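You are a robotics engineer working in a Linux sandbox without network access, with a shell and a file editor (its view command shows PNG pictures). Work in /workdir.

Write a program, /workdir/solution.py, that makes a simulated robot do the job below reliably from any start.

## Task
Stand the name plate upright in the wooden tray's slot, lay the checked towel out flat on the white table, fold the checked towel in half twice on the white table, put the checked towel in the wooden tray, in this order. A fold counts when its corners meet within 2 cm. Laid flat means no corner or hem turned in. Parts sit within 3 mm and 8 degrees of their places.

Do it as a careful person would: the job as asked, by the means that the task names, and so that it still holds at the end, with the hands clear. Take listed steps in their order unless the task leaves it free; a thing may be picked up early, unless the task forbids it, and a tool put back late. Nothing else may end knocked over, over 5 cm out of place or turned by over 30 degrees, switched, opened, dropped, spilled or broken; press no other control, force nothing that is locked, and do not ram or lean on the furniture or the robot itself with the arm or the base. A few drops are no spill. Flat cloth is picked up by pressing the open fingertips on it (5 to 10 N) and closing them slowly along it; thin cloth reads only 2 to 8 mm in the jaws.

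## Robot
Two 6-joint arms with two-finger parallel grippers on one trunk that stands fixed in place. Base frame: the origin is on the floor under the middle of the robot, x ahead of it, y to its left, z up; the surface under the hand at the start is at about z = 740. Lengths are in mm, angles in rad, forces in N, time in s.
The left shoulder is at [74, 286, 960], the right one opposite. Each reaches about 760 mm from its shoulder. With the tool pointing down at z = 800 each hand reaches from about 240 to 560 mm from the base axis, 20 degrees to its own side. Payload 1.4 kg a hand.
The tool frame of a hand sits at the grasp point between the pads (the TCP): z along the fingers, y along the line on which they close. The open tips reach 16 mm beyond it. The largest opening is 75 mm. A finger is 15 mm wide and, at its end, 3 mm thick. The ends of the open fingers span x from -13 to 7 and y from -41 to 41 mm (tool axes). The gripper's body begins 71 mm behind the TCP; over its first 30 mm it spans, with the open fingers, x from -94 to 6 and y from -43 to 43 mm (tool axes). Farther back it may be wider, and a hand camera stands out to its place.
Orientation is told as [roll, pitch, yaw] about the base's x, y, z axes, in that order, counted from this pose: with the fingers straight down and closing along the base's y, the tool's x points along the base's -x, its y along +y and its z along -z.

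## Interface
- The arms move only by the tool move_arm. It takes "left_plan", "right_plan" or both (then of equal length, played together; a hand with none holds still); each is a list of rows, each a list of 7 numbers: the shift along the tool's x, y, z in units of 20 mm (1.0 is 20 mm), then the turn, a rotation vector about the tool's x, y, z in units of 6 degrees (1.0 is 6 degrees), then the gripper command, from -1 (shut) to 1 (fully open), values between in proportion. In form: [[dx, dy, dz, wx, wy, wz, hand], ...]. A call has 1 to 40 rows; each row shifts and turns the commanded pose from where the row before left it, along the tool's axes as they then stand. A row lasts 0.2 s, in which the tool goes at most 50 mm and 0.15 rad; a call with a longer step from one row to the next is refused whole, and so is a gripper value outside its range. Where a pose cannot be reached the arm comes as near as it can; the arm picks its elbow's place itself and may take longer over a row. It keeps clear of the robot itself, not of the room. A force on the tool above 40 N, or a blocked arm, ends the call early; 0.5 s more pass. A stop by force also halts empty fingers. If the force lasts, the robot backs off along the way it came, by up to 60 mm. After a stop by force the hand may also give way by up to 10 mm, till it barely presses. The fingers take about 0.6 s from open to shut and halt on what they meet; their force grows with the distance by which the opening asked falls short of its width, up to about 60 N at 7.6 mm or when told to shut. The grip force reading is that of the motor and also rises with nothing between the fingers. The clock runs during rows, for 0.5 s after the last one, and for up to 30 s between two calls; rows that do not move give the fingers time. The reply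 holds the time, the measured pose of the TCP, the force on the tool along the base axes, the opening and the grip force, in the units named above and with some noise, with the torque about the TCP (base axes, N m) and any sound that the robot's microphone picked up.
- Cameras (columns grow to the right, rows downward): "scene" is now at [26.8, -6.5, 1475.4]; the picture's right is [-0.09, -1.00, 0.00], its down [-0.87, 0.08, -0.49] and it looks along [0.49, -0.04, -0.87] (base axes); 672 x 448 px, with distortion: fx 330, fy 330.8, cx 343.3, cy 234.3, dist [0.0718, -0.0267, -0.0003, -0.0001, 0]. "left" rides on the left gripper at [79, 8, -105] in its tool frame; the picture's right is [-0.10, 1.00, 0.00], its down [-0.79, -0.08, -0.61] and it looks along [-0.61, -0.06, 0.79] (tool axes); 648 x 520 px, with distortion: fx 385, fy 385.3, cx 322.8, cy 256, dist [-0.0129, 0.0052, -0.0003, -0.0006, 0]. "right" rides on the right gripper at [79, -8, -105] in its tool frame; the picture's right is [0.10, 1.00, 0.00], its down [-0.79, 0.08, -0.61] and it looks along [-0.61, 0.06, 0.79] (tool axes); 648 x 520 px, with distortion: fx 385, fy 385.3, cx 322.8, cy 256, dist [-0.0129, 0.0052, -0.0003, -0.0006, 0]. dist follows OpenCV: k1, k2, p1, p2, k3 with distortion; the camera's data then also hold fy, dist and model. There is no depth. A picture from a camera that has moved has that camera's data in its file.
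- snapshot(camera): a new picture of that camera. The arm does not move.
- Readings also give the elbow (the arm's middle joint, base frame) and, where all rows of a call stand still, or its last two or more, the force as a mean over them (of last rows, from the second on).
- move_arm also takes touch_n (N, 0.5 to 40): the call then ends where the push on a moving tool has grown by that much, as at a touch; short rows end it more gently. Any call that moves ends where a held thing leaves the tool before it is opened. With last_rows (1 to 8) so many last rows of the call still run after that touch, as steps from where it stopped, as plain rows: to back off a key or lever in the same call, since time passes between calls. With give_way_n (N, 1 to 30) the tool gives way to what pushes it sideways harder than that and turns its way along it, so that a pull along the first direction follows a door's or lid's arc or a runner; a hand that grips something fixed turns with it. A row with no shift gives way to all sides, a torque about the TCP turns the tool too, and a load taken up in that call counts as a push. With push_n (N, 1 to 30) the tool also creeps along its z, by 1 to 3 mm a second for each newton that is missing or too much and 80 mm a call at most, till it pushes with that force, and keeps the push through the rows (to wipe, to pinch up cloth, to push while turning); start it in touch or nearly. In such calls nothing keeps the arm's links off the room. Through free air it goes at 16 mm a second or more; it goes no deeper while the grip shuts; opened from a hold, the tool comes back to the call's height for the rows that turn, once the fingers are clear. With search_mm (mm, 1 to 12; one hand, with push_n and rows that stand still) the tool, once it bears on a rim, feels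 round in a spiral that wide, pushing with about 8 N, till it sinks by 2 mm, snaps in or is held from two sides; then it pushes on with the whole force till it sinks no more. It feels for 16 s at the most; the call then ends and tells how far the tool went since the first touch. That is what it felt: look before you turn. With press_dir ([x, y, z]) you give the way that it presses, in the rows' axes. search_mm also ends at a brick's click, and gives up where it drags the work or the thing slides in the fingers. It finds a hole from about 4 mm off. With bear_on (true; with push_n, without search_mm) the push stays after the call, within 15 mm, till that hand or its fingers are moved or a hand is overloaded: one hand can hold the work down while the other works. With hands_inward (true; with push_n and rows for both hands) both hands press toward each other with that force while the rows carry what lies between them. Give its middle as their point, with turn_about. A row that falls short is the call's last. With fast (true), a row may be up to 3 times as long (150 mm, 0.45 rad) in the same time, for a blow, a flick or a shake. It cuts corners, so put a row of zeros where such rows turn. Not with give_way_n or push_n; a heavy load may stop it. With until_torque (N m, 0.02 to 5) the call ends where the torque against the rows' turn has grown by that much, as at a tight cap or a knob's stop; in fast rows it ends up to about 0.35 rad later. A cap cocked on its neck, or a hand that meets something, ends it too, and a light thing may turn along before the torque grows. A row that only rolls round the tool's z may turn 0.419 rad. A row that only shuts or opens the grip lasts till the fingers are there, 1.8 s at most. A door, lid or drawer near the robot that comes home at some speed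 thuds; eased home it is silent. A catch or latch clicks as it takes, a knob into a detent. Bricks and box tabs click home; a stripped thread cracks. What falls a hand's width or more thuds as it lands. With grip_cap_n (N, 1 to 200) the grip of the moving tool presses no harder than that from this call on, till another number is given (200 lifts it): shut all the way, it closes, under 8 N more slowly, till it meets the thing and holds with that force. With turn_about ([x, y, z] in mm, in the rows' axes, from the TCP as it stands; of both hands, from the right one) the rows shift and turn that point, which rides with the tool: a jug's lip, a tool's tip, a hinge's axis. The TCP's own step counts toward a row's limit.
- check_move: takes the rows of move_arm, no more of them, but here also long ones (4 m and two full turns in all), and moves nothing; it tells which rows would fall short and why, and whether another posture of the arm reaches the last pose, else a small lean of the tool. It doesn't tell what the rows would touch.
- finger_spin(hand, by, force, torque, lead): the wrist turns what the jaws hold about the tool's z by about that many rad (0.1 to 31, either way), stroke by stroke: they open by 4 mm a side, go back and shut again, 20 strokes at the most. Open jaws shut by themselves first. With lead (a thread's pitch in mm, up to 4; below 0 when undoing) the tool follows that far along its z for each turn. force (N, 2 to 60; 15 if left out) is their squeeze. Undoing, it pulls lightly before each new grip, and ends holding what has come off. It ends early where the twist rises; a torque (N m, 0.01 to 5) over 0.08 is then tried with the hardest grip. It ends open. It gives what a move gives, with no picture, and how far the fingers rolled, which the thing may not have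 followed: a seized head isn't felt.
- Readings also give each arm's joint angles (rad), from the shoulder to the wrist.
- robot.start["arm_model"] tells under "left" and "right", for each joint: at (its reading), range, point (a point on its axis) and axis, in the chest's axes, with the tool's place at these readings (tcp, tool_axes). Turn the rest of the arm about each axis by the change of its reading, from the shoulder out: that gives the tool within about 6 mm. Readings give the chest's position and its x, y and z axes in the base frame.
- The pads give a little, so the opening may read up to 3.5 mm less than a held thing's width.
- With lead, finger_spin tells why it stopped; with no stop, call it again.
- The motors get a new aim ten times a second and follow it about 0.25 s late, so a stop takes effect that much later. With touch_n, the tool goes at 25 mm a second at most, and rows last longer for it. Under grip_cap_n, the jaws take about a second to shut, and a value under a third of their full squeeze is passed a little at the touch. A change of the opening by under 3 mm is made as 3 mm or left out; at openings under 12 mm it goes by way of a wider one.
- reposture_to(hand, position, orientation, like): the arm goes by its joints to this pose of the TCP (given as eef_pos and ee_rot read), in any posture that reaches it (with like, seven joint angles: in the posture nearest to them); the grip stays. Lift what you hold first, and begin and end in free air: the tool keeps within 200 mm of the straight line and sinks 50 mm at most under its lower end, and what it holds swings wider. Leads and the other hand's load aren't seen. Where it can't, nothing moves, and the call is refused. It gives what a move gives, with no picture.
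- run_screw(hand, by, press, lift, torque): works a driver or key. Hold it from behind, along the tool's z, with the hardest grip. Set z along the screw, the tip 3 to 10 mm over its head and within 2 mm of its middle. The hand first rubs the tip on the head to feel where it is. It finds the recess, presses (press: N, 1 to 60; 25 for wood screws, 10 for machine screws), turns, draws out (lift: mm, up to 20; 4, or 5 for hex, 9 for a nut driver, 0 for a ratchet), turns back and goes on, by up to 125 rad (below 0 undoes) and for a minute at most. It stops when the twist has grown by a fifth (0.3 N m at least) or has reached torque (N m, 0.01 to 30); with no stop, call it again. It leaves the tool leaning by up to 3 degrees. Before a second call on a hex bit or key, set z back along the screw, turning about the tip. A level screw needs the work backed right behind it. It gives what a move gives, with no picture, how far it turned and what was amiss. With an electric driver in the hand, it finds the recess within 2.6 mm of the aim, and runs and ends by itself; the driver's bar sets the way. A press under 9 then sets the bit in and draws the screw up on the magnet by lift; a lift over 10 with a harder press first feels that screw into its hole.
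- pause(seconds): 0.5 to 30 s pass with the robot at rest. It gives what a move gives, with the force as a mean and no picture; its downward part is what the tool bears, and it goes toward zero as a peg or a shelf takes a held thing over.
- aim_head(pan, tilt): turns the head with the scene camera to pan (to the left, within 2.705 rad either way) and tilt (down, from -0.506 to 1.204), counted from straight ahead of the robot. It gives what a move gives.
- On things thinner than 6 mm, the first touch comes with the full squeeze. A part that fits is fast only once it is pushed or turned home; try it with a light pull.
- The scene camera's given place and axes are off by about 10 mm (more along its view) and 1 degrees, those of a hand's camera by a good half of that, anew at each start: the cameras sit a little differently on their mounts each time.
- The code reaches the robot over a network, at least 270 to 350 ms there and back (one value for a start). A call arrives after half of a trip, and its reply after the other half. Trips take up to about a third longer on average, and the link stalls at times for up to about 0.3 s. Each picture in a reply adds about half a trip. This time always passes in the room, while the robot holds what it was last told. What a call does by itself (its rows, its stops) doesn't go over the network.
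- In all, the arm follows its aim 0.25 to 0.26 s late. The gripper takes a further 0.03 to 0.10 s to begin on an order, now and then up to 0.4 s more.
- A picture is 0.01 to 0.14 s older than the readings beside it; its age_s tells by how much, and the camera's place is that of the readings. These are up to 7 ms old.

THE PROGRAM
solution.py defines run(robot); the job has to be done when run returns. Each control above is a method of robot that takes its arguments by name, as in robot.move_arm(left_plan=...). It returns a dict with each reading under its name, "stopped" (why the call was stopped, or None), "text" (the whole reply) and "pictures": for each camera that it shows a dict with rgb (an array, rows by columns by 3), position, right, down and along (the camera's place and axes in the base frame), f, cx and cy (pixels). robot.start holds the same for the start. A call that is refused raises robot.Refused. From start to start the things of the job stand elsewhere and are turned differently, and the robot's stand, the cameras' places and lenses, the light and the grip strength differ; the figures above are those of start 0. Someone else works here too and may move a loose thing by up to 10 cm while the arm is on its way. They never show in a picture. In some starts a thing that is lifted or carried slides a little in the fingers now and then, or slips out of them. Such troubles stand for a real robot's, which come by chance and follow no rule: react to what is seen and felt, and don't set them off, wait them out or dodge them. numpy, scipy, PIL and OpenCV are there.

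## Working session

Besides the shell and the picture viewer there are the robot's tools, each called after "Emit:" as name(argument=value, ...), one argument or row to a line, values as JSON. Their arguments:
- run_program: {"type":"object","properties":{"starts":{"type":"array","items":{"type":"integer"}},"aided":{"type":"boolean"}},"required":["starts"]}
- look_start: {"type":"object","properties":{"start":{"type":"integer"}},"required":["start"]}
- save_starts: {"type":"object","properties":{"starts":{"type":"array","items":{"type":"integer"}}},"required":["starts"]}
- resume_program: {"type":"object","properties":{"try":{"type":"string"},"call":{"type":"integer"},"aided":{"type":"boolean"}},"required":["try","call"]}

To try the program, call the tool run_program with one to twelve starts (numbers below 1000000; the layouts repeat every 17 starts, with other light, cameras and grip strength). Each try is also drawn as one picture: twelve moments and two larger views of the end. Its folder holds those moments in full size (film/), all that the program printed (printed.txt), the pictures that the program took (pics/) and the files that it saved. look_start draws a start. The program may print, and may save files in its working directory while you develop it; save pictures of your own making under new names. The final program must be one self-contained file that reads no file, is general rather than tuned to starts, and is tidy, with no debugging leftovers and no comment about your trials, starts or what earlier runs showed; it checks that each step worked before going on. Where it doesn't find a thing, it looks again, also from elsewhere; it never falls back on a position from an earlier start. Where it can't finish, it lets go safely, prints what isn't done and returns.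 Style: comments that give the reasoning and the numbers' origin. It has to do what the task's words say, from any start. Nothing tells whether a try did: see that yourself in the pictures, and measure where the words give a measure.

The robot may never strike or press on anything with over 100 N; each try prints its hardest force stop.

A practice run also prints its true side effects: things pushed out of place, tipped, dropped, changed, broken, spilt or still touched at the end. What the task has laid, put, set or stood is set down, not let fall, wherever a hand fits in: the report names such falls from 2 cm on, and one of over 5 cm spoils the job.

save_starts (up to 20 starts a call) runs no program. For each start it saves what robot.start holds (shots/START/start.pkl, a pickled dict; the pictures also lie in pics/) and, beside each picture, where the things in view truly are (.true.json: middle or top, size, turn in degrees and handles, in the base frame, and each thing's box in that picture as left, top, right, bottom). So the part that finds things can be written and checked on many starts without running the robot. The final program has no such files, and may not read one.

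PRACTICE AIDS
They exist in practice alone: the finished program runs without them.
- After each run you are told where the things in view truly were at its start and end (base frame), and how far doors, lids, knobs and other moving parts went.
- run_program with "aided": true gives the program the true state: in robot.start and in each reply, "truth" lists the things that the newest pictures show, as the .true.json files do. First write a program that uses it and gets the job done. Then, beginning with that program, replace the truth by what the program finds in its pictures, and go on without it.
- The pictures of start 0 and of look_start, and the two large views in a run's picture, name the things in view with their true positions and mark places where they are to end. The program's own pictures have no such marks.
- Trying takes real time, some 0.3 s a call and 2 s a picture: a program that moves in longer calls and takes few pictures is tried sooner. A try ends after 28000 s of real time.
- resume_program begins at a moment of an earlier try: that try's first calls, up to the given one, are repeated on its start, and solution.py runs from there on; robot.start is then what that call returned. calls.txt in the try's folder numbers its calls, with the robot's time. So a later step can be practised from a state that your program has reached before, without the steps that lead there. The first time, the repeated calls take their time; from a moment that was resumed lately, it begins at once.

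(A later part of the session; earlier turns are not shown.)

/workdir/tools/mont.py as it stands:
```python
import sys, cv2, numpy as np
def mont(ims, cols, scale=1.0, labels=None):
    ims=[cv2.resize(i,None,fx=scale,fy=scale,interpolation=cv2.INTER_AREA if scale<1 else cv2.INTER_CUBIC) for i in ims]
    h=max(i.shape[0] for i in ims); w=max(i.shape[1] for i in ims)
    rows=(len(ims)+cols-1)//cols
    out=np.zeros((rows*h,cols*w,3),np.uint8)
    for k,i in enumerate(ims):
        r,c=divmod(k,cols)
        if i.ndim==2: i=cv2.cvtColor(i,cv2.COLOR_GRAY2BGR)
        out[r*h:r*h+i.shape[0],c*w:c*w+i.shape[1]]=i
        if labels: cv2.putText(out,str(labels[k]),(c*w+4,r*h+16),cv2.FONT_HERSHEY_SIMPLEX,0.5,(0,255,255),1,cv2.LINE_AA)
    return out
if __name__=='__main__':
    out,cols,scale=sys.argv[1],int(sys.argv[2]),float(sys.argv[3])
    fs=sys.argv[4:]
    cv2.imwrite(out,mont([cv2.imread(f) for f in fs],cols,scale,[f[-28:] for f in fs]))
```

View /workdir/tmp/a.png

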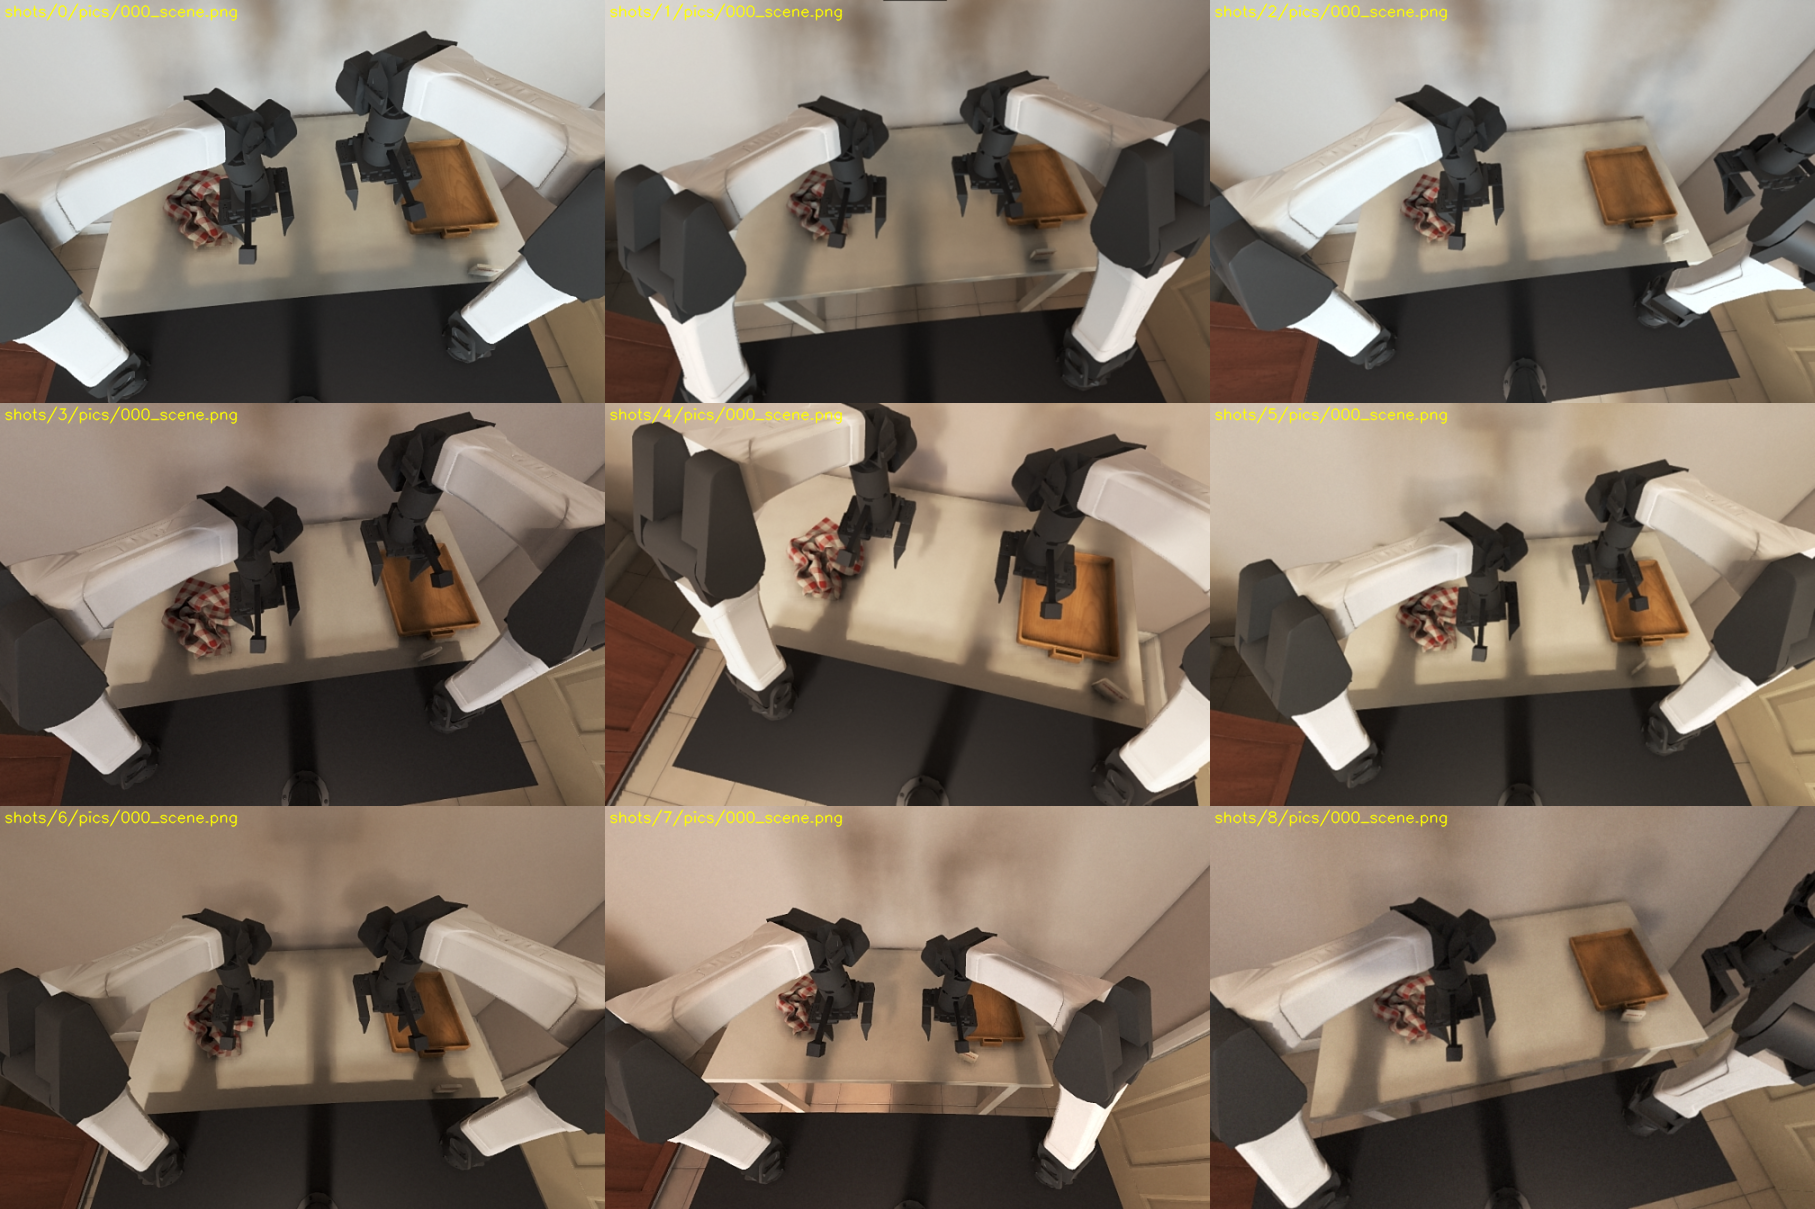

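View /workdir/tmp/b.png

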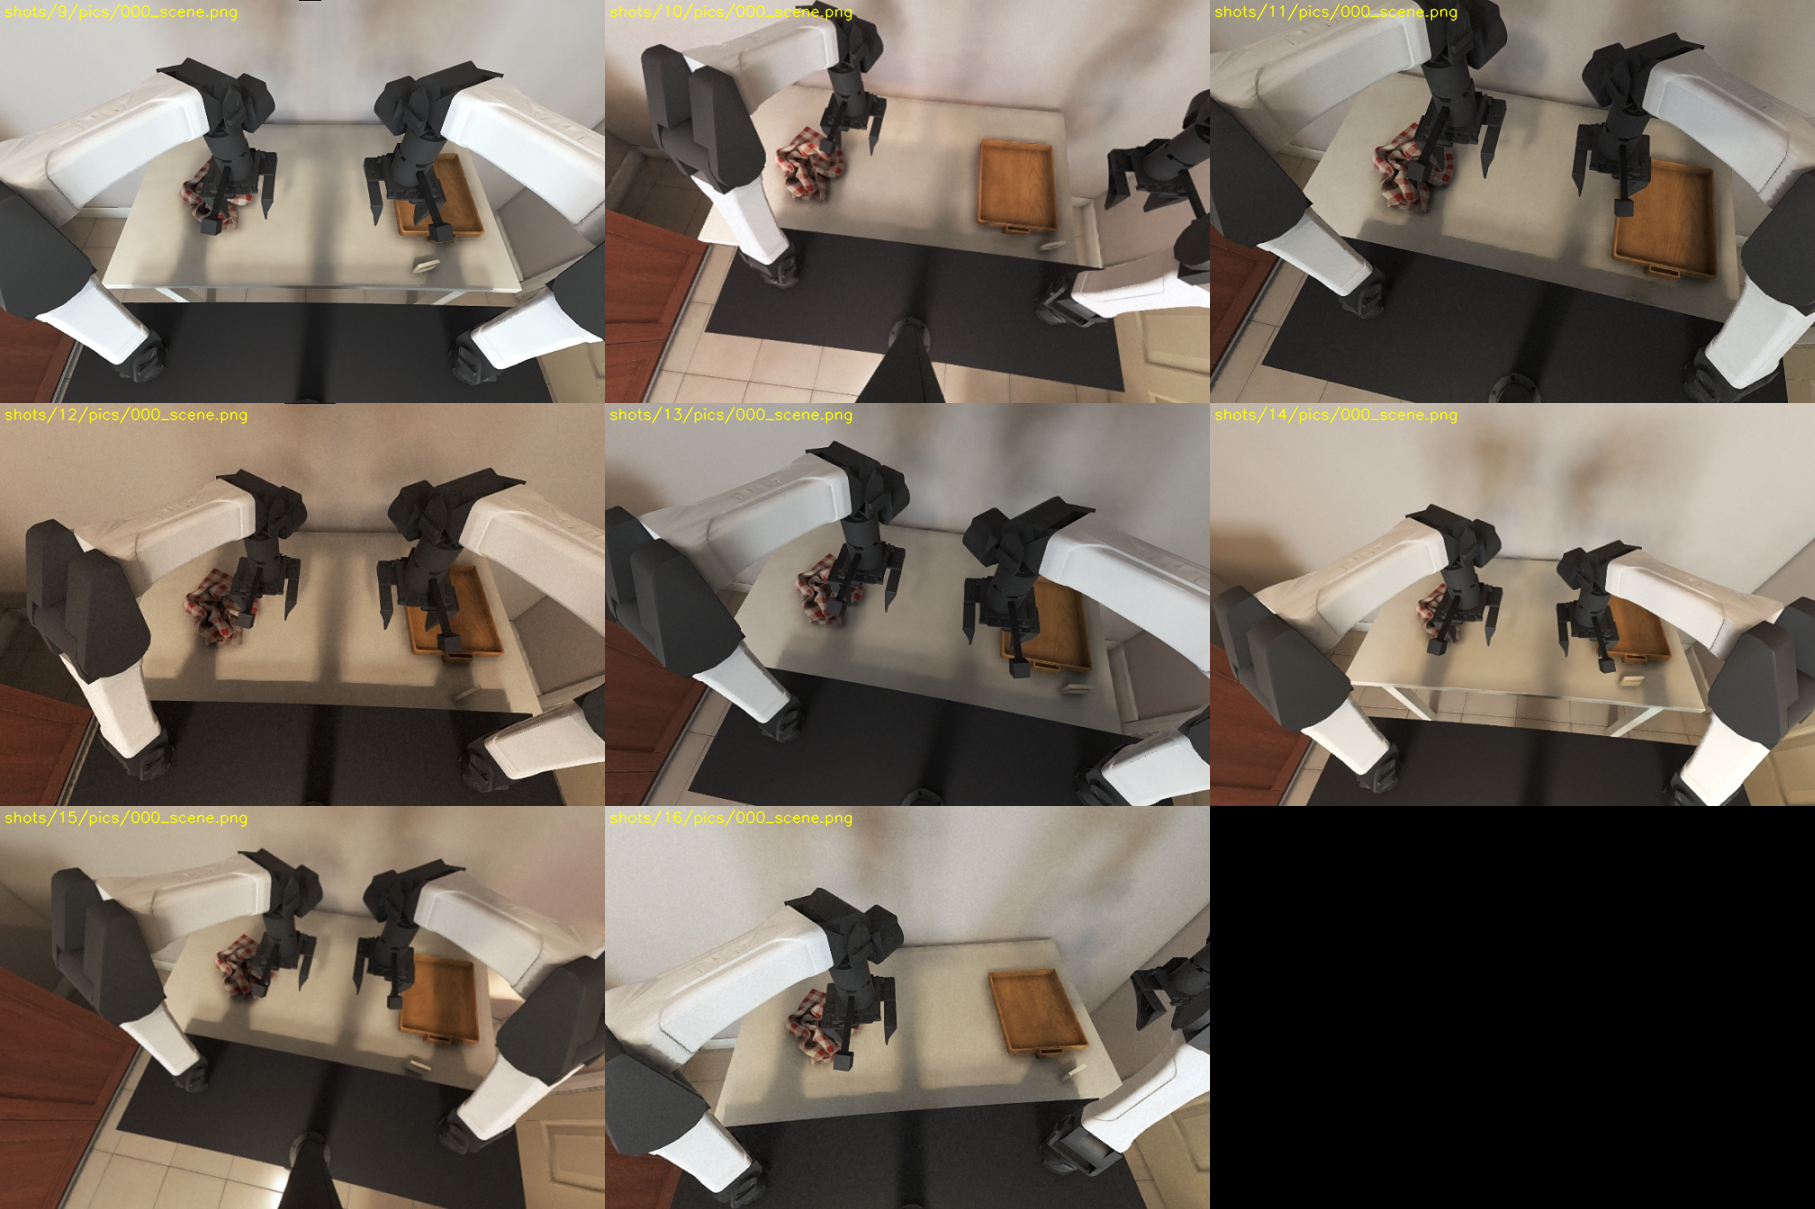

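```bash
cd /workdir; python3 tools/mont.py tmp/a.png 4 0.7 $(for i in 1 3 4 5 6 7 9 11 12 13 14 15; do echo shots/$i/pics/000_right.png; done); python3 -c "
import pickle, numpy as np
np.set_printoptions(precision=3,suppress=True,linewidth=200)
for i in range(17):
    d=pickle.load(open(f'shots/{i}/start.pkl','rb'))
    p=d['pictures']
    print(i,d['left_eef_pos'],d['left_ee_rot'],d['right_eef_pos'],d['right_ee_rot'],d['chest position'],d['head pan, tilt'],p['scene']['position'],p['scene']['f'],p['left']['f'],p['scene']['rgb'].shape,p['left']['rgb'].shape)
"
```

```text
0 [268.0, 54.5, 957.5] [0.0, -0.005, -0.004] [292.6, -160.2, 996.1] [0.005, 0.0, 0.001] [0.1, 0.1, 959.9] [-0.089, 1.061] [  26.8   -6.5 1475.4] 330.0 385.0 (448, 672, 3) (520, 648, 3)
1 [325.9, 80.1, 956.9] [-0.004, -0.009, -0.002] [355.4, -171.7, 957.1] [0.005, -0.002, 0.002] [0.1, 0.1, 960.0] [-0.091, 1.0] [  31.5   -7.  1480.1] 312.4 385.0 (448, 672, 3) (520, 648, 3)
2 [263.1, 70.8, 1007.0] [-0.002, 0.004, -0.006] [225.7, -499.2, 1013.5] [-0.017, 0.0, -0.002] [-0.1, -0.1, 960.0] [-0.112, 1.077] [  25.4   -8.  1474.3] 277.5 385.0 (448, 672, 3) (520, 648, 3)
3 [271.4, 35.1, 957.8] [0.0, -0.005, -0.003] [319.4, -231.8, 996.2] [0.005, -0.004, 0.0] [-0.1, -0.0, 960.0] [-0.133, 1.121] [  21.7   -9.  1471.3] 301.3 385.0 (448, 672, 3) (520, 648, 3)
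4 [349.7, 182.2, 957.2] [-0.004, 0.002, 0.0] [317.1, -102.8, 957.3] [0.009, 0.0, 0.002] [0.1, -0.2, 960.0] [0.215, 1.11] [  21.4   14.8 1471.9] 340.0 385.0 (448, 672, 3) (520, 648, 3)
5 [270.8, 38.8, 957.5] [0.0, -0.007, -0.005] [331.8, -212.3, 989.7] [0.004, 0.002, 0.002] [0.0, -0.0, 959.9] [-0.073, 1.059] [  27.1   -5.4 1475.6] 291.5 385.0 (448, 672, 3) (520, 648, 3)
6 [306.6, 130.9, 957.3] [-0.009, -0.001, -0.003] [291.0, -163.8, 983.9] [0.005, 0.0, 0.0] [0.1, 0.1, 960.0] [-0.04, 1.051] [  27.9   -3.  1476.3] 278.5 385.0 (448, 672, 3) (520, 648, 3)
7 [296.6, 152.8, 1005.1] [-0.004, 0.002, 0.0] [324.0, -79.0, 956.9] [-0.002, -0.002, 0.004] [0.1, 0.3, 960.0] [0.017, 0.976] [  33.6    1.4 1482. ] 269.5 385.0 (448, 672, 3) (520, 648, 3)
8 [273.0, 17.7, 958.2] [0.0, -0.007, -0.005] [216.4, -510.5, 993.8] [-0.014, 0.002, -0.002] [-0.1, -0.1, 960.0] [-0.215, 1.058] [  25.7  -15.6 1475.7] 302.3 385.0 (448, 672, 3) (520, 648, 3)
9 [303.8, 132.4, 997.0] [0.007, 0.017, -0.004] [288.8, -167.2, 1001.0] [0.005, 0.0, 0.0] [0.0, -0.1, 960.0] [0.012, 1.025] [  29.9    0.9 1478.1] 308.4 385.0 (448, 672, 3) (520, 648, 3)
10 [352.1, 179.5, 957.0] [0.004, -0.003, -0.001] [282.2, -431.8, 954.6] [-0.014, 0.0, -0.002] [-0.0, -0.1, 960.0] [0.138, 1.201] [  14.8    8.5 1466.1] 287.1 385.0 (448, 672, 3) (520, 648, 3)
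11 [287.2, 169.9, 1011.8] [-0.007, 0.002, -0.002] [323.1, -80.7, 957.0] [0.003, 0.002, 0.001] [0.0, -0.0, 960.0] [0.216, 1.145] [  18.6   14.3 1469.6] 352.7 385.0 (448, 672, 3) (520, 648, 3)
12 [319.7, 97.0, 957.3] [-0.009, -0.005, -0.003] [286.9, -170.7, 991.2] [0.007, -0.002, 0.002] [-0.1, -0.0, 960.0] [0.03, 1.077] [  25.8    2.2 1474.3] 311.2 385.0 (448, 672, 3) (520, 648, 3)
13 [289.2, 166.4, 999.3] [-0.007, 0.0, -0.002] [259.9, -81.7, 982.0] [0.005, 0.0, 0.004] [-0.0, 0.1, 959.7] [0.162, 1.082] [  24.5   11.5 1474. ] 296.0 385.0 (448, 672, 3) (520, 648, 3)
14 [298.8, 146.8, 1018.1] [-0.005, 0.004, -0.003] [316.0, -110.0, 957.0] [-0.002, -0.007, 0.003] [-0.1, 0.1, 959.9] [0.089, 0.932] [  36.4    7.4 1485.5] 272.0 385.0 (448, 672, 3) (520, 648, 3)
15 [304.8, 137.0, 957.0] [0.003, -0.002, -0.002] [323.3, -84.5, 957.0] [-0.002, -0.005, 0.005] [0.1, 0.0, 960.0] [0.195, 1.19] [  15.    12.1 1466.7] 262.5 385.0 (448, 672, 3) (520, 648, 3)
16 [265.0, 70.4, 1013.7] [0.004, -0.005, -0.002] [279.8, -571.2, 958.2] [-0.012, 0.001, -0.002] [0.2, -0.0, 959.9] [-0.08, 1.056] [  27.2   -5.9 1475.8] 302.1 385.0 (448, 672, 3) (520, 648, 3)
```

View /workdir/tmp/a.png

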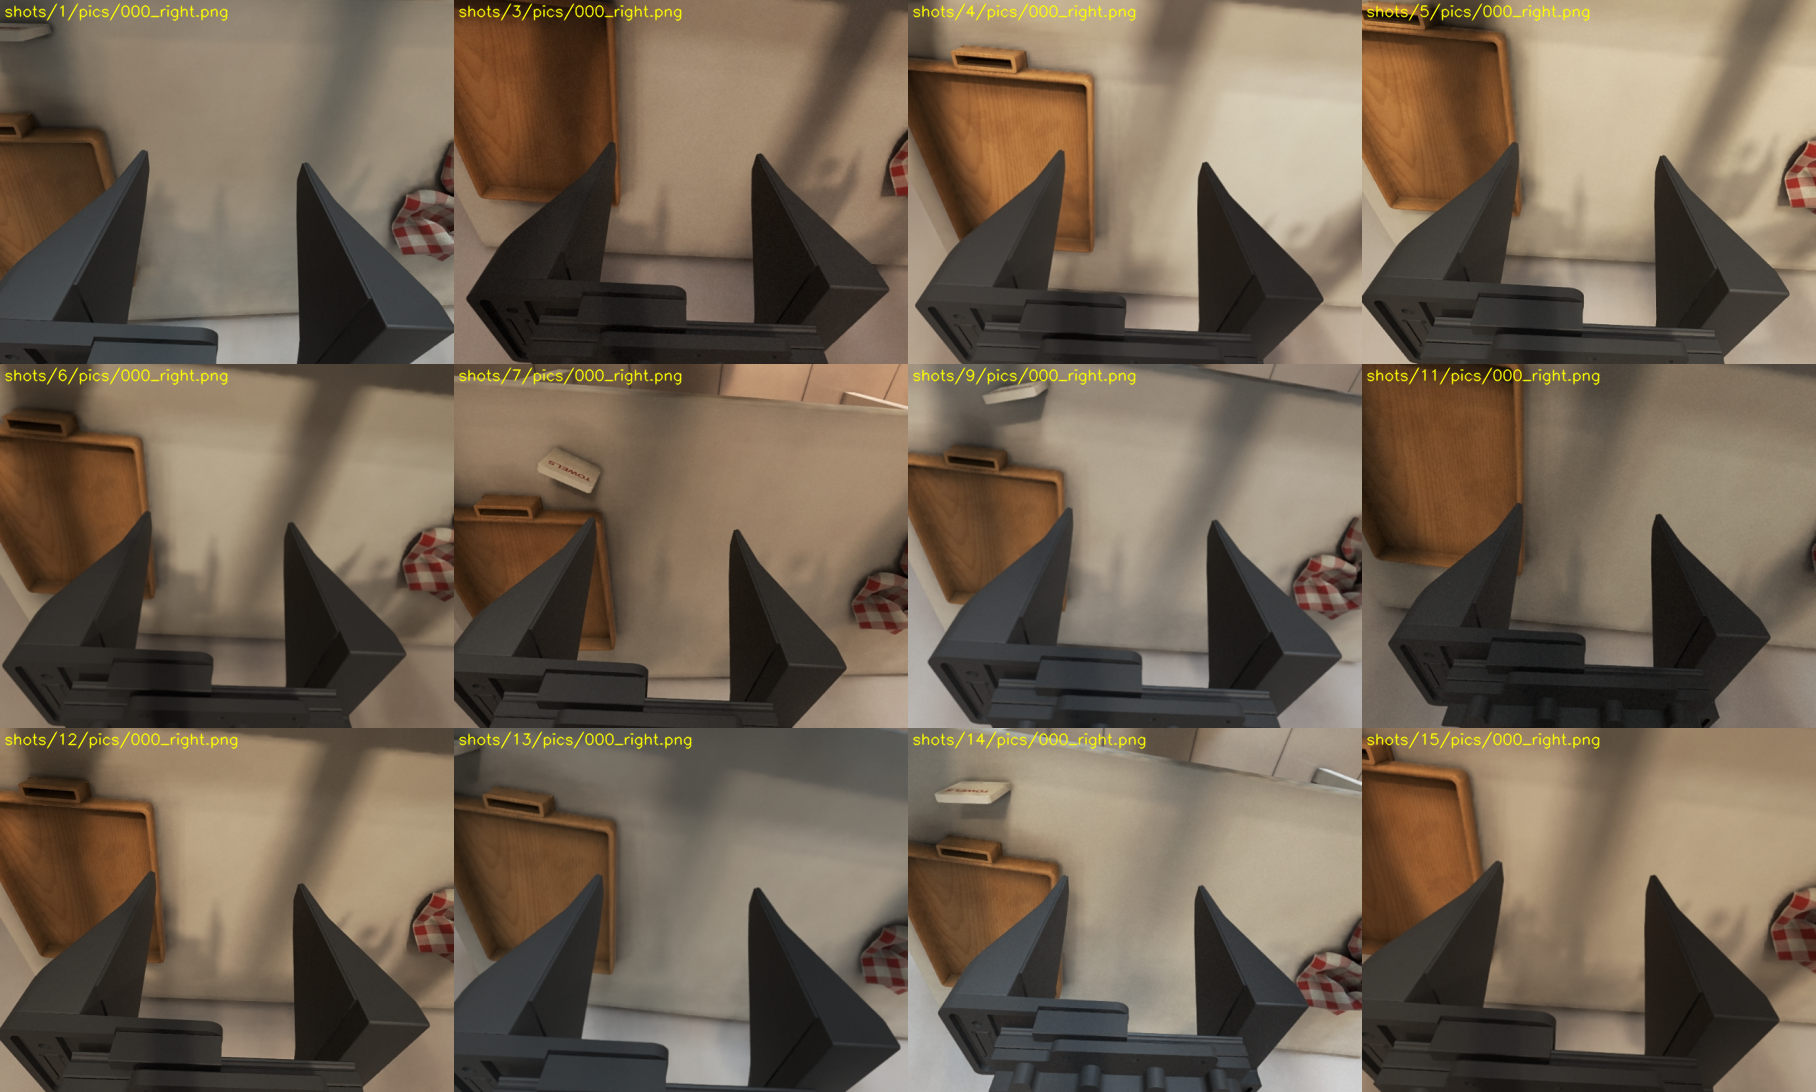

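```bash
cd /workdir; python3 -c "
import pickle, numpy as np
from scipy.spatial.transform import Rotation as Ro
np.set_printoptions(precision=3,suppress=True,linewidth=200)
R0=np.diag([-1.,1,-1])
for i in range(17):
    d=pickle.load(open(f'shots/{i}/start.pkl','rb'))
    for h in ('left','right'):
        p=d['pictures'][h]
        R=Ro.from_euler('xyz',d[h+'_ee_rot']).as_matrix()@R0
        t=np.array(d[h+'_eef_pos'])
        print(i,h,R.T@(p['position']-t),R.T@p['right'],R.T@p['along'],p['f'],p['fy'],p['cx'],p['cy'],p['dist'],p['rgb'].shape)
"
```

```text
0 left [  78.508    7.684 -104.794] [-0.098  0.995 -0.001] [-0.609 -0.059  0.791] 385.0 385.3 322.8 256.0 [-0.013  0.005 -0.    -0.001  0.   ] (520, 648, 3)
0 right [  78.609   -8.193 -105.742] [ 0.098  0.995 -0.   ] [-0.609  0.06   0.791] 385.0 385.3 322.8 256.0 [-0.013  0.005 -0.    -0.001  0.   ] (520, 648, 3)
1 left [  79.174    7.22  -104.947] [-0.098  0.995 -0.001] [-0.609 -0.059  0.791] 385.0 385.3 322.8 256.0 [-0.013  0.005 -0.    -0.001  0.   ] (520, 648, 3)
1 right [  79.306   -7.913 -105.6  ] [0.098 0.995 0.   ] [-0.609  0.06   0.791] 385.0 385.3 322.8 256.0 [-0.013  0.005 -0.    -0.001  0.   ] (520, 648, 3)
2 left [  78.771    7.92  -105.002] [-0.096  0.995  0.001] [-0.61  -0.059  0.79 ] 385.0 385.3 322.8 256.0 [-0.013  0.005 -0.    -0.001  0.   ] (520, 648, 3)
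2 right [  78.988   -7.751 -105.383] [0.097 0.995 0.001] [-0.608  0.058  0.791] 385.0 385.3 322.8 256.0 [-0.013  0.005 -0.    -0.001  0.   ] (520, 648, 3)
3 left [  79.103    8.461 -104.697] [-0.099  0.995 -0.001] [-0.608 -0.059  0.792] 385.0 385.3 322.8 256.0 [-0.013  0.005 -0.    -0.001  0.   ] (520, 648, 3)
3 right [  78.779   -7.373 -105.354] [ 0.097  0.995 -0.001] [-0.607  0.06   0.792] 385.0 385.3 322.8 256.0 [-0.013  0.005 -0.    -0.001  0.   ] (520, 648, 3)
4 left [  80.11     7.281 -104.77 ] [-0.098  0.995  0.   ] [-0.609 -0.06   0.79 ] 385.0 385.3 322.8 256.0 [-0.013  0.005 -0.    -0.001  0.   ] (520, 648, 3)
4 right [  79.917   -7.392 -105.371] [0.097 0.995 0.   ] [-0.609  0.059  0.791] 385.0 385.3 322.8 256.0 [-0.013  0.005 -0.    -0.001  0.   ] (520, 648, 3)
5 left [  78.206    7.505 -104.85 ] [-0.097  0.995  0.   ] [-0.609 -0.06   0.791] 385.0 385.3 322.8 256.0 [-0.013  0.005 -0.    -0.001  0.   ] (520, 648, 3)
5 right [  78.728   -8.121 -105.576] [ 0.096  0.995 -0.001] [-0.609  0.059  0.791] 385.0 385.3 322.8 256.0 [-0.013  0.005 -0.    -0.001  0.   ] (520, 648, 3)
6 left [  78.721    7.323 -104.549] [-0.096  0.995 -0.001] [-0.61  -0.057  0.79 ] 385.0 385.3 322.8 256.0 [-0.013  0.005 -0.    -0.001  0.   ] (520, 648, 3)
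6 right [  79.      -8.474 -105.144] [ 0.1    0.995 -0.002] [-0.61   0.062  0.79 ] 385.0 385.3 322.8 256.0 [-0.013  0.005 -0.    -0.001  0.   ] (520, 648, 3)
7 left [  79.509    8.282 -104.575] [-0.099  0.995 -0.001] [-0.609 -0.06   0.791] 385.0 385.3 322.8 256.0 [-0.013  0.005 -0.    -0.001  0.   ] (520, 648, 3)
7 right [  79.219   -7.493 -105.544] [0.096 0.995 0.001] [-0.61   0.059  0.791] 385.0 385.3 322.8 256.0 [-0.013  0.005 -0.    -0.001  0.   ] (520, 648, 3)
8 left [  79.708    7.098 -104.361] [-0.095  0.995  0.001] [-0.609 -0.059  0.791] 385.0 385.3 322.8 256.0 [-0.013  0.005 -0.    -0.001  0.   ] (520, 648, 3)
8 right [  81.596   -8.123 -104.234] [0.099 0.995 0.001] [-0.61  0.06  0.79] 385.0 385.3 322.8 256.0 [-0.013  0.005 -0.    -0.001  0.   ] (520, 648, 3)
9 left [  80.02     7.62  -104.704] [-0.099  0.995  0.001] [-0.609 -0.061  0.791] 385.0 385.3 322.8 256.0 [-0.013  0.005 -0.    -0.001  0.   ] (520, 648, 3)
9 right [  79.7     -7.873 -105.441] [ 0.096  0.995 -0.001] [-0.609  0.06   0.791] 385.0 385.3 322.8 256.0 [-0.013  0.005 -0.    -0.001  0.   ] (520, 648, 3)
10 left [  79.393    7.34  -104.91 ] [-0.098  0.995 -0.   ] [-0.609 -0.06   0.79 ] 385.0 385.3 322.8 256.0 [-0.013  0.005 -0.    -0.001  0.   ] (520, 648, 3)
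10 right [  79.387   -8.235 -105.395] [ 0.097  0.995 -0.001] [-0.609  0.06   0.791] 385.0 385.3 322.8 256.0 [-0.013  0.005 -0.    -0.001  0.   ] (520, 648, 3)
11 left [  79.527    8.209 -104.601] [-0.098  0.995 -0.001] [-0.61  -0.059  0.79 ] 385.0 385.3 322.8 256.0 [-0.013  0.005 -0.    -0.001  0.   ] (520, 648, 3)
11 right [  79.019   -7.405 -105.465] [ 0.098  0.995 -0.001] [-0.61   0.061  0.79 ] 385.0 385.3 322.8 256.0 [-0.013  0.005 -0.    -0.001  0.   ] (520, 648, 3)
12 left [  78.803    7.419 -104.766] [-0.098  0.995  0.001] [-0.609 -0.06   0.791] 385.0 385.3 322.8 256.0 [-0.013  0.005 -0.    -0.001  0.   ] (520, 648, 3)
12 right [  78.707   -7.806 -105.215] [0.097 0.995 0.002] [-0.608  0.058  0.792] 385.0 385.3 322.8 256.0 [-0.013  0.005 -0.    -0.001  0.   ] (520, 648, 3)
13 left [  79.816    7.208 -104.653] [-0.098  0.995 -0.   ] [-0.609 -0.06   0.791] 385.0 385.3 322.8 256.0 [-0.013  0.005 -0.    -0.001  0.   ] (520, 648, 3)
13 right [  79.633   -7.654 -105.54 ] [ 0.097  0.995 -0.001] [-0.609  0.06   0.791] 385.0 385.3 322.8 256.0 [-0.013  0.005 -0.    -0.001  0.   ] (520, 648, 3)
14 left [  79.542    6.939 -104.719] [-0.098  0.995  0.   ] [-0.609 -0.06   0.791] 385.0 385.3 322.8 256.0 [-0.013  0.005 -0.    -0.001  0.   ] (520, 648, 3)
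14 right [  79.489   -7.97  -105.143] [0.097 0.995 0.   ] [-0.608  0.059  0.791] 385.0 385.3 322.8 256.0 [-0.013  0.005 -0.    -0.001  0.   ] (520, 648, 3)
15 left [  79.504    6.955 -104.739] [-0.098  0.995  0.001] [-0.608 -0.06   0.791] 385.0 385.3 322.8 256.0 [-0.013  0.005 -0.    -0.001  0.   ] (520, 648, 3)
15 right [  79.613   -7.91  -105.384] [0.097 0.995 0.001] [-0.608  0.058  0.792] 385.0 385.3 322.8 256.0 [-0.013  0.005 -0.    -0.001  0.   ] (520, 648, 3)
16 left [  78.991    7.16  -104.668] [-0.097  0.995  0.001] [-0.609 -0.06   0.791] 385.0 385.3 322.8 256.0 [-0.013  0.005 -0.    -0.001  0.   ] (520, 648, 3)
16 right [  79.192   -8.327 -105.729] [0.098 0.995 0.   ] [-0.608  0.06   0.792] 385.0 385.3 322.8 256.0 [-0.013  0.005 -0.    -0.001  0.   ] (520, 648, 3)
```

```bash
cd /workdir; cat > core0.py <<'E'
import time, pickle
import numpy as np, cv2
from scipy.spatial.transform import Rotation as Ro
np.set_printoptions(precision=1,suppress=True,linewidth=200)
R0=np.diag([-1.,1,-1])
def rv(v): return Ro.from_rotvec(v).as_matrix()
def lg(R): return Ro.from_matrix(R).as_rotvec()
def pose(r,h): return np.array(r[h+'_eef_pos'],float), Ro.from_euler('xyz',r[h+'_ee_rot']).as_matrix()@R0
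def ori(yaw=0,pitch=0,roll=0): return Ro.from_euler('xyz',np.radians([roll,pitch,yaw])).as_matrix()@R0
class Bot:
    def __init__(s,robot):
        s.robot=robot; s.r=robot.start
        s.cmd={h:pose(s.r,h) for h in('left','right')}
        s.g={'left':1.,'right':1.}
        s.n=0
    def rows(s,h,p,R,n,g,start):
        p0,Ra=start; w=lg(Ra.T@R); out=[]; Rc=Ra
        for i in range(n):
            out.append([*(Rc.T@(p-p0)/n/20),*(w/n/np.radians(6)),g]); Rc=Rc@rv(w/n)
        return [[float(x) for x in r] for r in out]
    def go(s,v=40,hold=0,meas=False,kw={},**t):
        n=1
        st={h:(pose(s.r,h) if meas else s.cmd[h]) for h in t}
        for h,(p,R,*g) in t.items():
            p0,Ra=st[h]
            n=max(n,int(np.ceil(np.linalg.norm(np.array(p)-p0)/v)),int(np.ceil(np.linalg.norm(lg(Ra.T@R))/0.14)))
        pl={}
        for h,(p,R,*g) in t.items():
            if g: s.g[h]=g[0]
            pl[h+'_plan']=s.rows(h,np.array(p,float),R,n,s.g[h],st[h])+[[0,0,0,0,0,0,s.g[h]]]*hold
            s.cmd[h]=(np.array(p,float),R)
        t0=time.time()
        s.r=s.robot.move_arm(**pl,**kw)
        for h in t:
            p,R=pose(s.r,h)
            print(h,'t',s.r['time'],'cmd',s.cmd[h][0],'err',p-s.cmd[h][0],np.degrees(lg(R@s.cmd[h][1].T)),'F',s.r[h+'_wrist_force'],'w',s.r[h+'_grip_width'],s.r['stopped'],list(s.r.get('pictures',{})),'real %.1f'%(time.time()-t0))
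        return s.r
    def snap(s,c):
        t0=time.time()
        r=s.robot.snapshot(camera=c); s.n+=1
        pickle.dump(r,open('snap%02d_%s.pkl'%(s.n,c),'wb'))
        print('snap',s.n,c,'real %.1f'%(time.time()-t0),list(r))
        return r
E
cat > exp.py <<'E'
def run(robot):
    print([a for a in dir(robot) if not a.startswith('_')])
    b=Bot(robot)
    r=b.go(left=([250,480,1000],ori(40)),right=([250,-250,1000],ori(0)))
    print(r['text']); print(r.keys())
    b.go(left=([250,480,1000],ori(40)),right=([250,-250,1000],ori(0)),hold=3)
    b.go(left=([250,480,1000],ori(40)),right=([250,-250,1000],ori(0)),hold=3)
    b.go(right=([200,-560,1000],ori(-50)))
    b.snap('scene')
    b.go(left=([430,240,950],ori(0,15)),right=([280,-420,900],ori(0,15)))
    b.snap('left'); b.snap('right')
    b.go(left=([440,240,860],ori(0,0)),right=([310,-420,820],ori(-90,0)))
    b.snap('left'); b.snap('right')
    b.go(right=([210,-448,850],ori(-102,0)))
    b.snap('right')
    b.go(right=([210,-448,815],ori(-102,0)))
    r=b.snap('right')
    print(r['truth'])
    print(robot.check_move(right_plan=[[-20,0,0,0,0,0,1],[-20,0,0,0,0,0,1]]))
E
cat core0.py exp.py > solution.py
```

```text
(no output)
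```

Emit:
run_program(
  starts=[0],
  aided=true,
)

```text
start 0: the program ran to its end; ended at 21 s after 16 calls; force stops 0; side effects: none; picture: runs/002_start0/film.png
truly, at the start (base frame, mm): name plate middle [210.0, -448.0, 768.0], turned -102.0 degrees; checked towel middle [447.0, 238.0, 759.0], its own corners [[408.0, 245.0, 741.0], [339.0, 164.0, 770.0], [445.0, 144.0, 741.0], [608.0, 287.0, 741.0]], 30% lying open; white table top [480.0, -55.0, 740.0], turned -90.0 degrees; linen tray top [470.0, -420.0, 746.0], turned -90.0 degrees; wooden tray middle [461.0, -420.0, 755.0], turned -90.0 degrees
truly, at the end (base frame, mm): name plate middle [210.0, -448.0, 768.0], turned -102.0 degrees; checked towel middle [447.0, 238.0, 759.0], its own corners [[408.0, 245.0, 741.0], [339.0, 164.0, 770.0], [445.0, 144.0, 741.0], [608.0, 287.0, 741.0]], 30% lying open; white table top [480.0, -55.0, 740.0], turned -90.0 degrees; linen tray top [470.0, -420.0, 746.0], turned -90.0 degrees; wooden tray middle [461.0, -420.0, 755.0], turned -90.0 degrees
1.7
snap 4 left real 1.1 ['stopped', 'text', 'taken', 'truth', 'pictures']
snap 5 right real 0.9 ['stopped', 'text', 'taken', 'truth', 'pictures']
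right t 18.0 cmd [ 210. -448.  850.] err [-19.2 -25.2  22.4] [ -2.1  -3.2 -12.4] F [0.9, 0.5, -0.1] w 74.9 None [] real 0.8
snap 6 right real 0.9 ['stopped', 'text', 'taken', 'truth', 'pictures']
right t 19.5 cmd [ 210. -448.  815.] err [-18.9 -24.9  23.6] [ -2.2  -3.3 -12.4] F [-0.4, -1.7, 0.6] w 74.9 None [] real 0.6
snap 7 right real 0.9 ['stopped', 'text', 'taken', 'truth', 'pictures']
[{'name': 'name plate', 'centre': [210.0, -448.0, 768.0], 'size': [56.0, 8.0, 56.0], 'yaw': -102.0, 'tilt': 0, 'foot_top_z': [740.0, 796.0]}, {'name': 'checked towel', 'centre': [447.0, 238.0, 759.0], 'corners': [[459.0, 349.0, 754.0], [340.0, 160.0, 756.0], [504.0, 135.0, 744.0], [608.0, 287.0, 741.0]], 'top_z': 798.0, 'own_corners': [[408.0, 245.0, 741.0], [339.0, 164.0, 770.0], [445.0, 144.0, 741.0], [608.0, 287.0, 741.0]], 'lies_open': 0.3}, {'name': 'white table', 'top': [480.0, -55.0, 740.0], 'size': [1070.0, 590.0], 'yaw': -90.0}, {'name': 'linen tray', 'top': [470.0, -420.0, 746.0], 'size': [213.0, 278.0], 'yaw': -90.0}, {'name': 'wooden tray', 'centre': [461.0, -420.0, 755.0], 'size': [225.0, 308.0, 30.0], 'yaw': -90.0, 'tilt': 0, 'foot_top_z': [740.0, 770.0]}]
{'stopped': None, 'text': 'right hand would fall short: row 1, 2 (row 1: joint 4 at its end (1 is at the shoulder); short by 50.0 mm and 0.0 rad; no clear posture reaches the last pose from here)', 'right hand would fall short': 'row 1, 2 (row 1: joint 4 at its end (1 is at the shoulder); short by 50.0 mm and 0.0 rad; no clear posture reaches the last pose from here)', 'truth': [{'name': 'name plate', 'centre': [210.0, -448.0, 768.0], 'size': [56.0, 8.0, 56.0], 'yaw': -102.0, 'tilt': 0, 'foot_top_z': [740.0, 796.0]}, {'name': 'checked towel', 'centre': [447.0, 238.0, 759.0], 'corners': [[459.0, 349.0, 754.0], [340.0, 160.0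, 756.0], [504.0, 135.0, 744.0], [608.0, 287.0, 741.0]], 'top_z': 798.0, 'own_corners': [[408.0, 245.0, 741.0], [339.0, 164.0, 770.0], [445.0, 144.0, 741.0], [608.0, 287.0, 741.0]], 'lies_open': 0.3}, {'name': 'white table', 'top': [480.0, -55.0, 740.0], 'size': [1070.0, 590.0], 'yaw': -90.0}, {'name': 'linen tray', 'top': [470.0, -420.0, 746.0], 'size': [213.0, 278.0], 'yaw': -90.0}, {'name': 'wooden tray', 'centre': [461.0, -420.0, 755.0], 'size': [225.0, 308.0, 30.0], 'yaw': -90.0, 'tilt': 0, 'foot_top_z': [740.0, 770.0]}], 'pictures': {}}
```

```bash
cd /workdir; ls -R runs/002_start0; cut -c1-400 runs/002_start0/printed.txt | head -70; cut -c1-200 runs/002_start0/calls.txt; python3 tools/mont.py tmp/a.png 3 0.95 runs/002_start0/pics/*.png
```

```text
runs/002_start0:
calls.txt
film
film.png
pics
printed.txt
snap01_scene.pkl
snap02_left.pkl
snap03_right.pkl
snap04_left.pkl
snap05_right.pkl
snap06_right.pkl
snap07_right.pkl
solution.py

runs/002_start0/film:
00_0s.png
01_0s.png
02_6s.png
03_6s.png
04_6s.png
05_9s.png
06_9s.png
07_16s.png
08_16s.png
09_16s.png
10_21s.png
11_21s.png

runs/002_start0/pics:
000_left.json
000_left.png
000_right.json
000_right.png
000_scene.json
000_scene.png
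006_scene.json
006_scene.png
008_left.json
008_left.png
009_right.json
009_right.png
012_left.json
012_left.png
013_right.json
013_right.png
015_right.json
015_right.png
017_right.json
017_right.png
['Refused', 'start']
left t 2.9 cmd [ 250.  480. 1000.] err [-0.4 -1.6  0.8] [ 0.6 -0.3  0.1] F [-1.6, -2.6, -2.3] w 74.9 None [] real 1.5
right t 2.9 cmd [ 250. -250. 1000.] err [ 1.9  1.4 -0.2] [ 0.  -0.2  0. ] F [1.0, 0.8, 0.9] w 74.9 None [] real 1.5
time: 2.9
left_eef_pos: [249.6, 478.4, 1000.8]
left_ee_rot: [0.004, -0.011, 0.7]
left_wrist_force: [-1.6, -2.6, -2.3]
left_moment: [0.03, -0.04, 0.05]
left_grip_width: 74.9
left_grip_force: 0.0
left_joint angles: [-0.745, 0.115, 0.0, 1.62, 1.396, 1.574, -0.045]
left_elbow: [96.8, 334.0, 1222.0]
right_eef_pos: [251.9, -248.6, 999.8]
right_ee_rot: [0.0, -0.004, 0.0]
right_wrist_force: [1.0, 0.8, 0.9]
right_moment: [-0.04, -0.01, -0.02]
right_grip_width: 74.9
right_grip_force: 0.0
right_joint angles: [0.215, -0.119, 0.0, 1.857, 1.398, 1.571, 0.215]
right_elbow: [48.9, -302.1, 1222.1]
left joints allow a turn about the tool's z of: [2.094, -2.269]
right joints allow a turn about the tool's z of: [1.92, -2.443]
chest position: [0.1, 0.1, 959.9]
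chest axes: [[1.0, 0.0, 0.0], [0.0, 1.0, 0.0], [0.0, 0.0, 1.0]]
head pan, tilt: [-0.089, 1.061]
dict_keys(['stopped', 'text', 'time', 'left_eef_pos', 'left_ee_rot', 'left_wrist_force', 'left_moment', 'left_grip_width', 'left_grip_force', 'left_joint angles', 'left_elbow', 'right_eef_pos', 'right_ee_rot', 'right_wrist_force', 'right_moment', 'right_grip_width', 'right_grip_force', 'right_joint angles', 'right_elbow', "left joints allow a turn about the tool's z of", "right joints allow a turn
left t 4.6 cmd [ 250.  480. 1000.] err [-0.2 -1.5  0.8] [ 0.6 -0.4  0.1] F [-0.9, -1.3, -0.9] w 74.9 None [] real 0.8
right t 4.6 cmd [ 250. -250. 1000.] err [ 1.9  1.3 -0.3] [ 0.  -0.2  0. ] F [1.4, 1.0, 0.1] w 74.9 None [] real 0.8
left t 6.2 cmd [ 250.  480. 1000.] err [-0.2 -1.4  0.8] [ 0.6 -0.4  0.1] F [-1.0, -1.7, -0.9] w 74.9 None [] real 0.8
right t 6.2 cmd [ 250. -250. 1000.] err [ 1.9  1.2 -0.3] [ 0.  -0.2  0. ] F [0.6, 0.7, 0.3] w 74.9 None [] real 0.8
right t 8.7 cmd [ 200. -560. 1000.] err [ 0.6 -0.9 -1.2] [-0.4  0.2  0.3] F [-1.0, 1.8, -1.3] w 74.9 None [] real 1.6
snap 1 scene real 0.8 ['stopped', 'text', 'taken', 'truth', 'pictures']
left t 11.2 cmd [430. 240. 950.] err [-50.3  69.5  11.8] [ 1.6 -4.3 10.6] F [-4.5, 0.6, -1.7] w 74.9 None [] real 1.1
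right t 11.2 cmd [ 280. -420.  900.] err [-19.8 -35.   27.6] [ -1.7  -4.4 -12.9] F [2.8, -2.1, 1.3] w 74.9 None [] real 1.1
snap 2 left real 1.0 ['stopped', 'text', 'taken', 'truth', 'pictures']
snap 3 right real 1.0 ['stopped', 'text', 'taken', 'truth', 'pictures']
left t 15.5 cmd [440. 240. 860.] err [-43.   71.3  14.3] [ 1.2 -4.  11.1] F [0.2, 0.3, 0.5] w 74.9 None [] real 1.7
right t 15.5 cmd [ 310. -420.  820.] err [-14.9 -44.7  27.6] [ -1.6  -3.2 -11.9] F [1.1, -0.5, 0.6] w 74.9 None [] real 1.7
snap 4 left real 1.1 ['stopped', 'text', 'taken', 'truth', 'pictures']
snap 5 right real 0.9 ['stopped', 'text', 'taken', 'truth', 'pictures']
right t 18.0 cmd [ 210. -448.  850.] err [-19.2 -25.2  22.4] [ -2.1  -3.2 -12.4] F [0.9, 0.5, -0.1] w 74.9 None [] real 0.8
snap 6 right real 0.9 ['stopped', 'text', 'taken', 'truth', 'pictures']
right t 19.5 cmd [ 210. -448.  815.] err [-18.9 -24.9  23.6] [ -2.2  -3.3 -12.4] F [-0.4, -1.7, 0.6] w 74.9 None [] real 0.6
snap 7 right real 0.9 ['stopped', 'text', 'taken', 'truth', 'pictures']
[{'name': 'name plate', 'centre': [210.0, -448.0, 768.0], 'size': [56.0, 8.0, 56.0], 'yaw': -102.0, 'tilt': 0, 'foot_top_z': [740.0, 796.0]}, {'name': 'checked towel', 'centre': [447.0, 238.0, 759.0], 'corners': [[459.0, 349.0, 754.0], [340.0, 160.0, 756.0], [504.0, 135.0, 744.0], [608.0, 287.0, 741.0]], 'top_z': 798.0, 'own_corners': [[408.0, 245.0, 741.0], [339.0, 164.0, 770.0], [445.0, 144.0, 7
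{'stopped': None, 'text': 'right hand would fall short: row 1, 2 (row 1: joint 4 at its end (1 is at the shoulder); short by 50.0 mm and 0.0 rad; no clear posture reaches the last pose from here)', 'right hand would fall short': 'row 1, 2 (row 1: joint 4 at its end (1 is at the shoulder); short by 50.0 mm and 0.0 rad; no clear posture reaches the last pose from here)', 'truth': [{'name': 'name pla
1 2.9 s move_arm
2 4.6 s move_arm
3 6.2 s move_arm
4 8.7 s move_arm
5 9.0 s snapshot
6 11.2 s move_arm
7 11.6 s snapshot
8 12.1 s snapshot
9 15.5 s move_arm
10 15.8 s snapshot
11 16.4 s snapshot
12 18.0 s move_arm
13 18.3 s snapshot
14 19.5 s move_arm
15 19.9 s snapshot
16 20.4 s check_move
```

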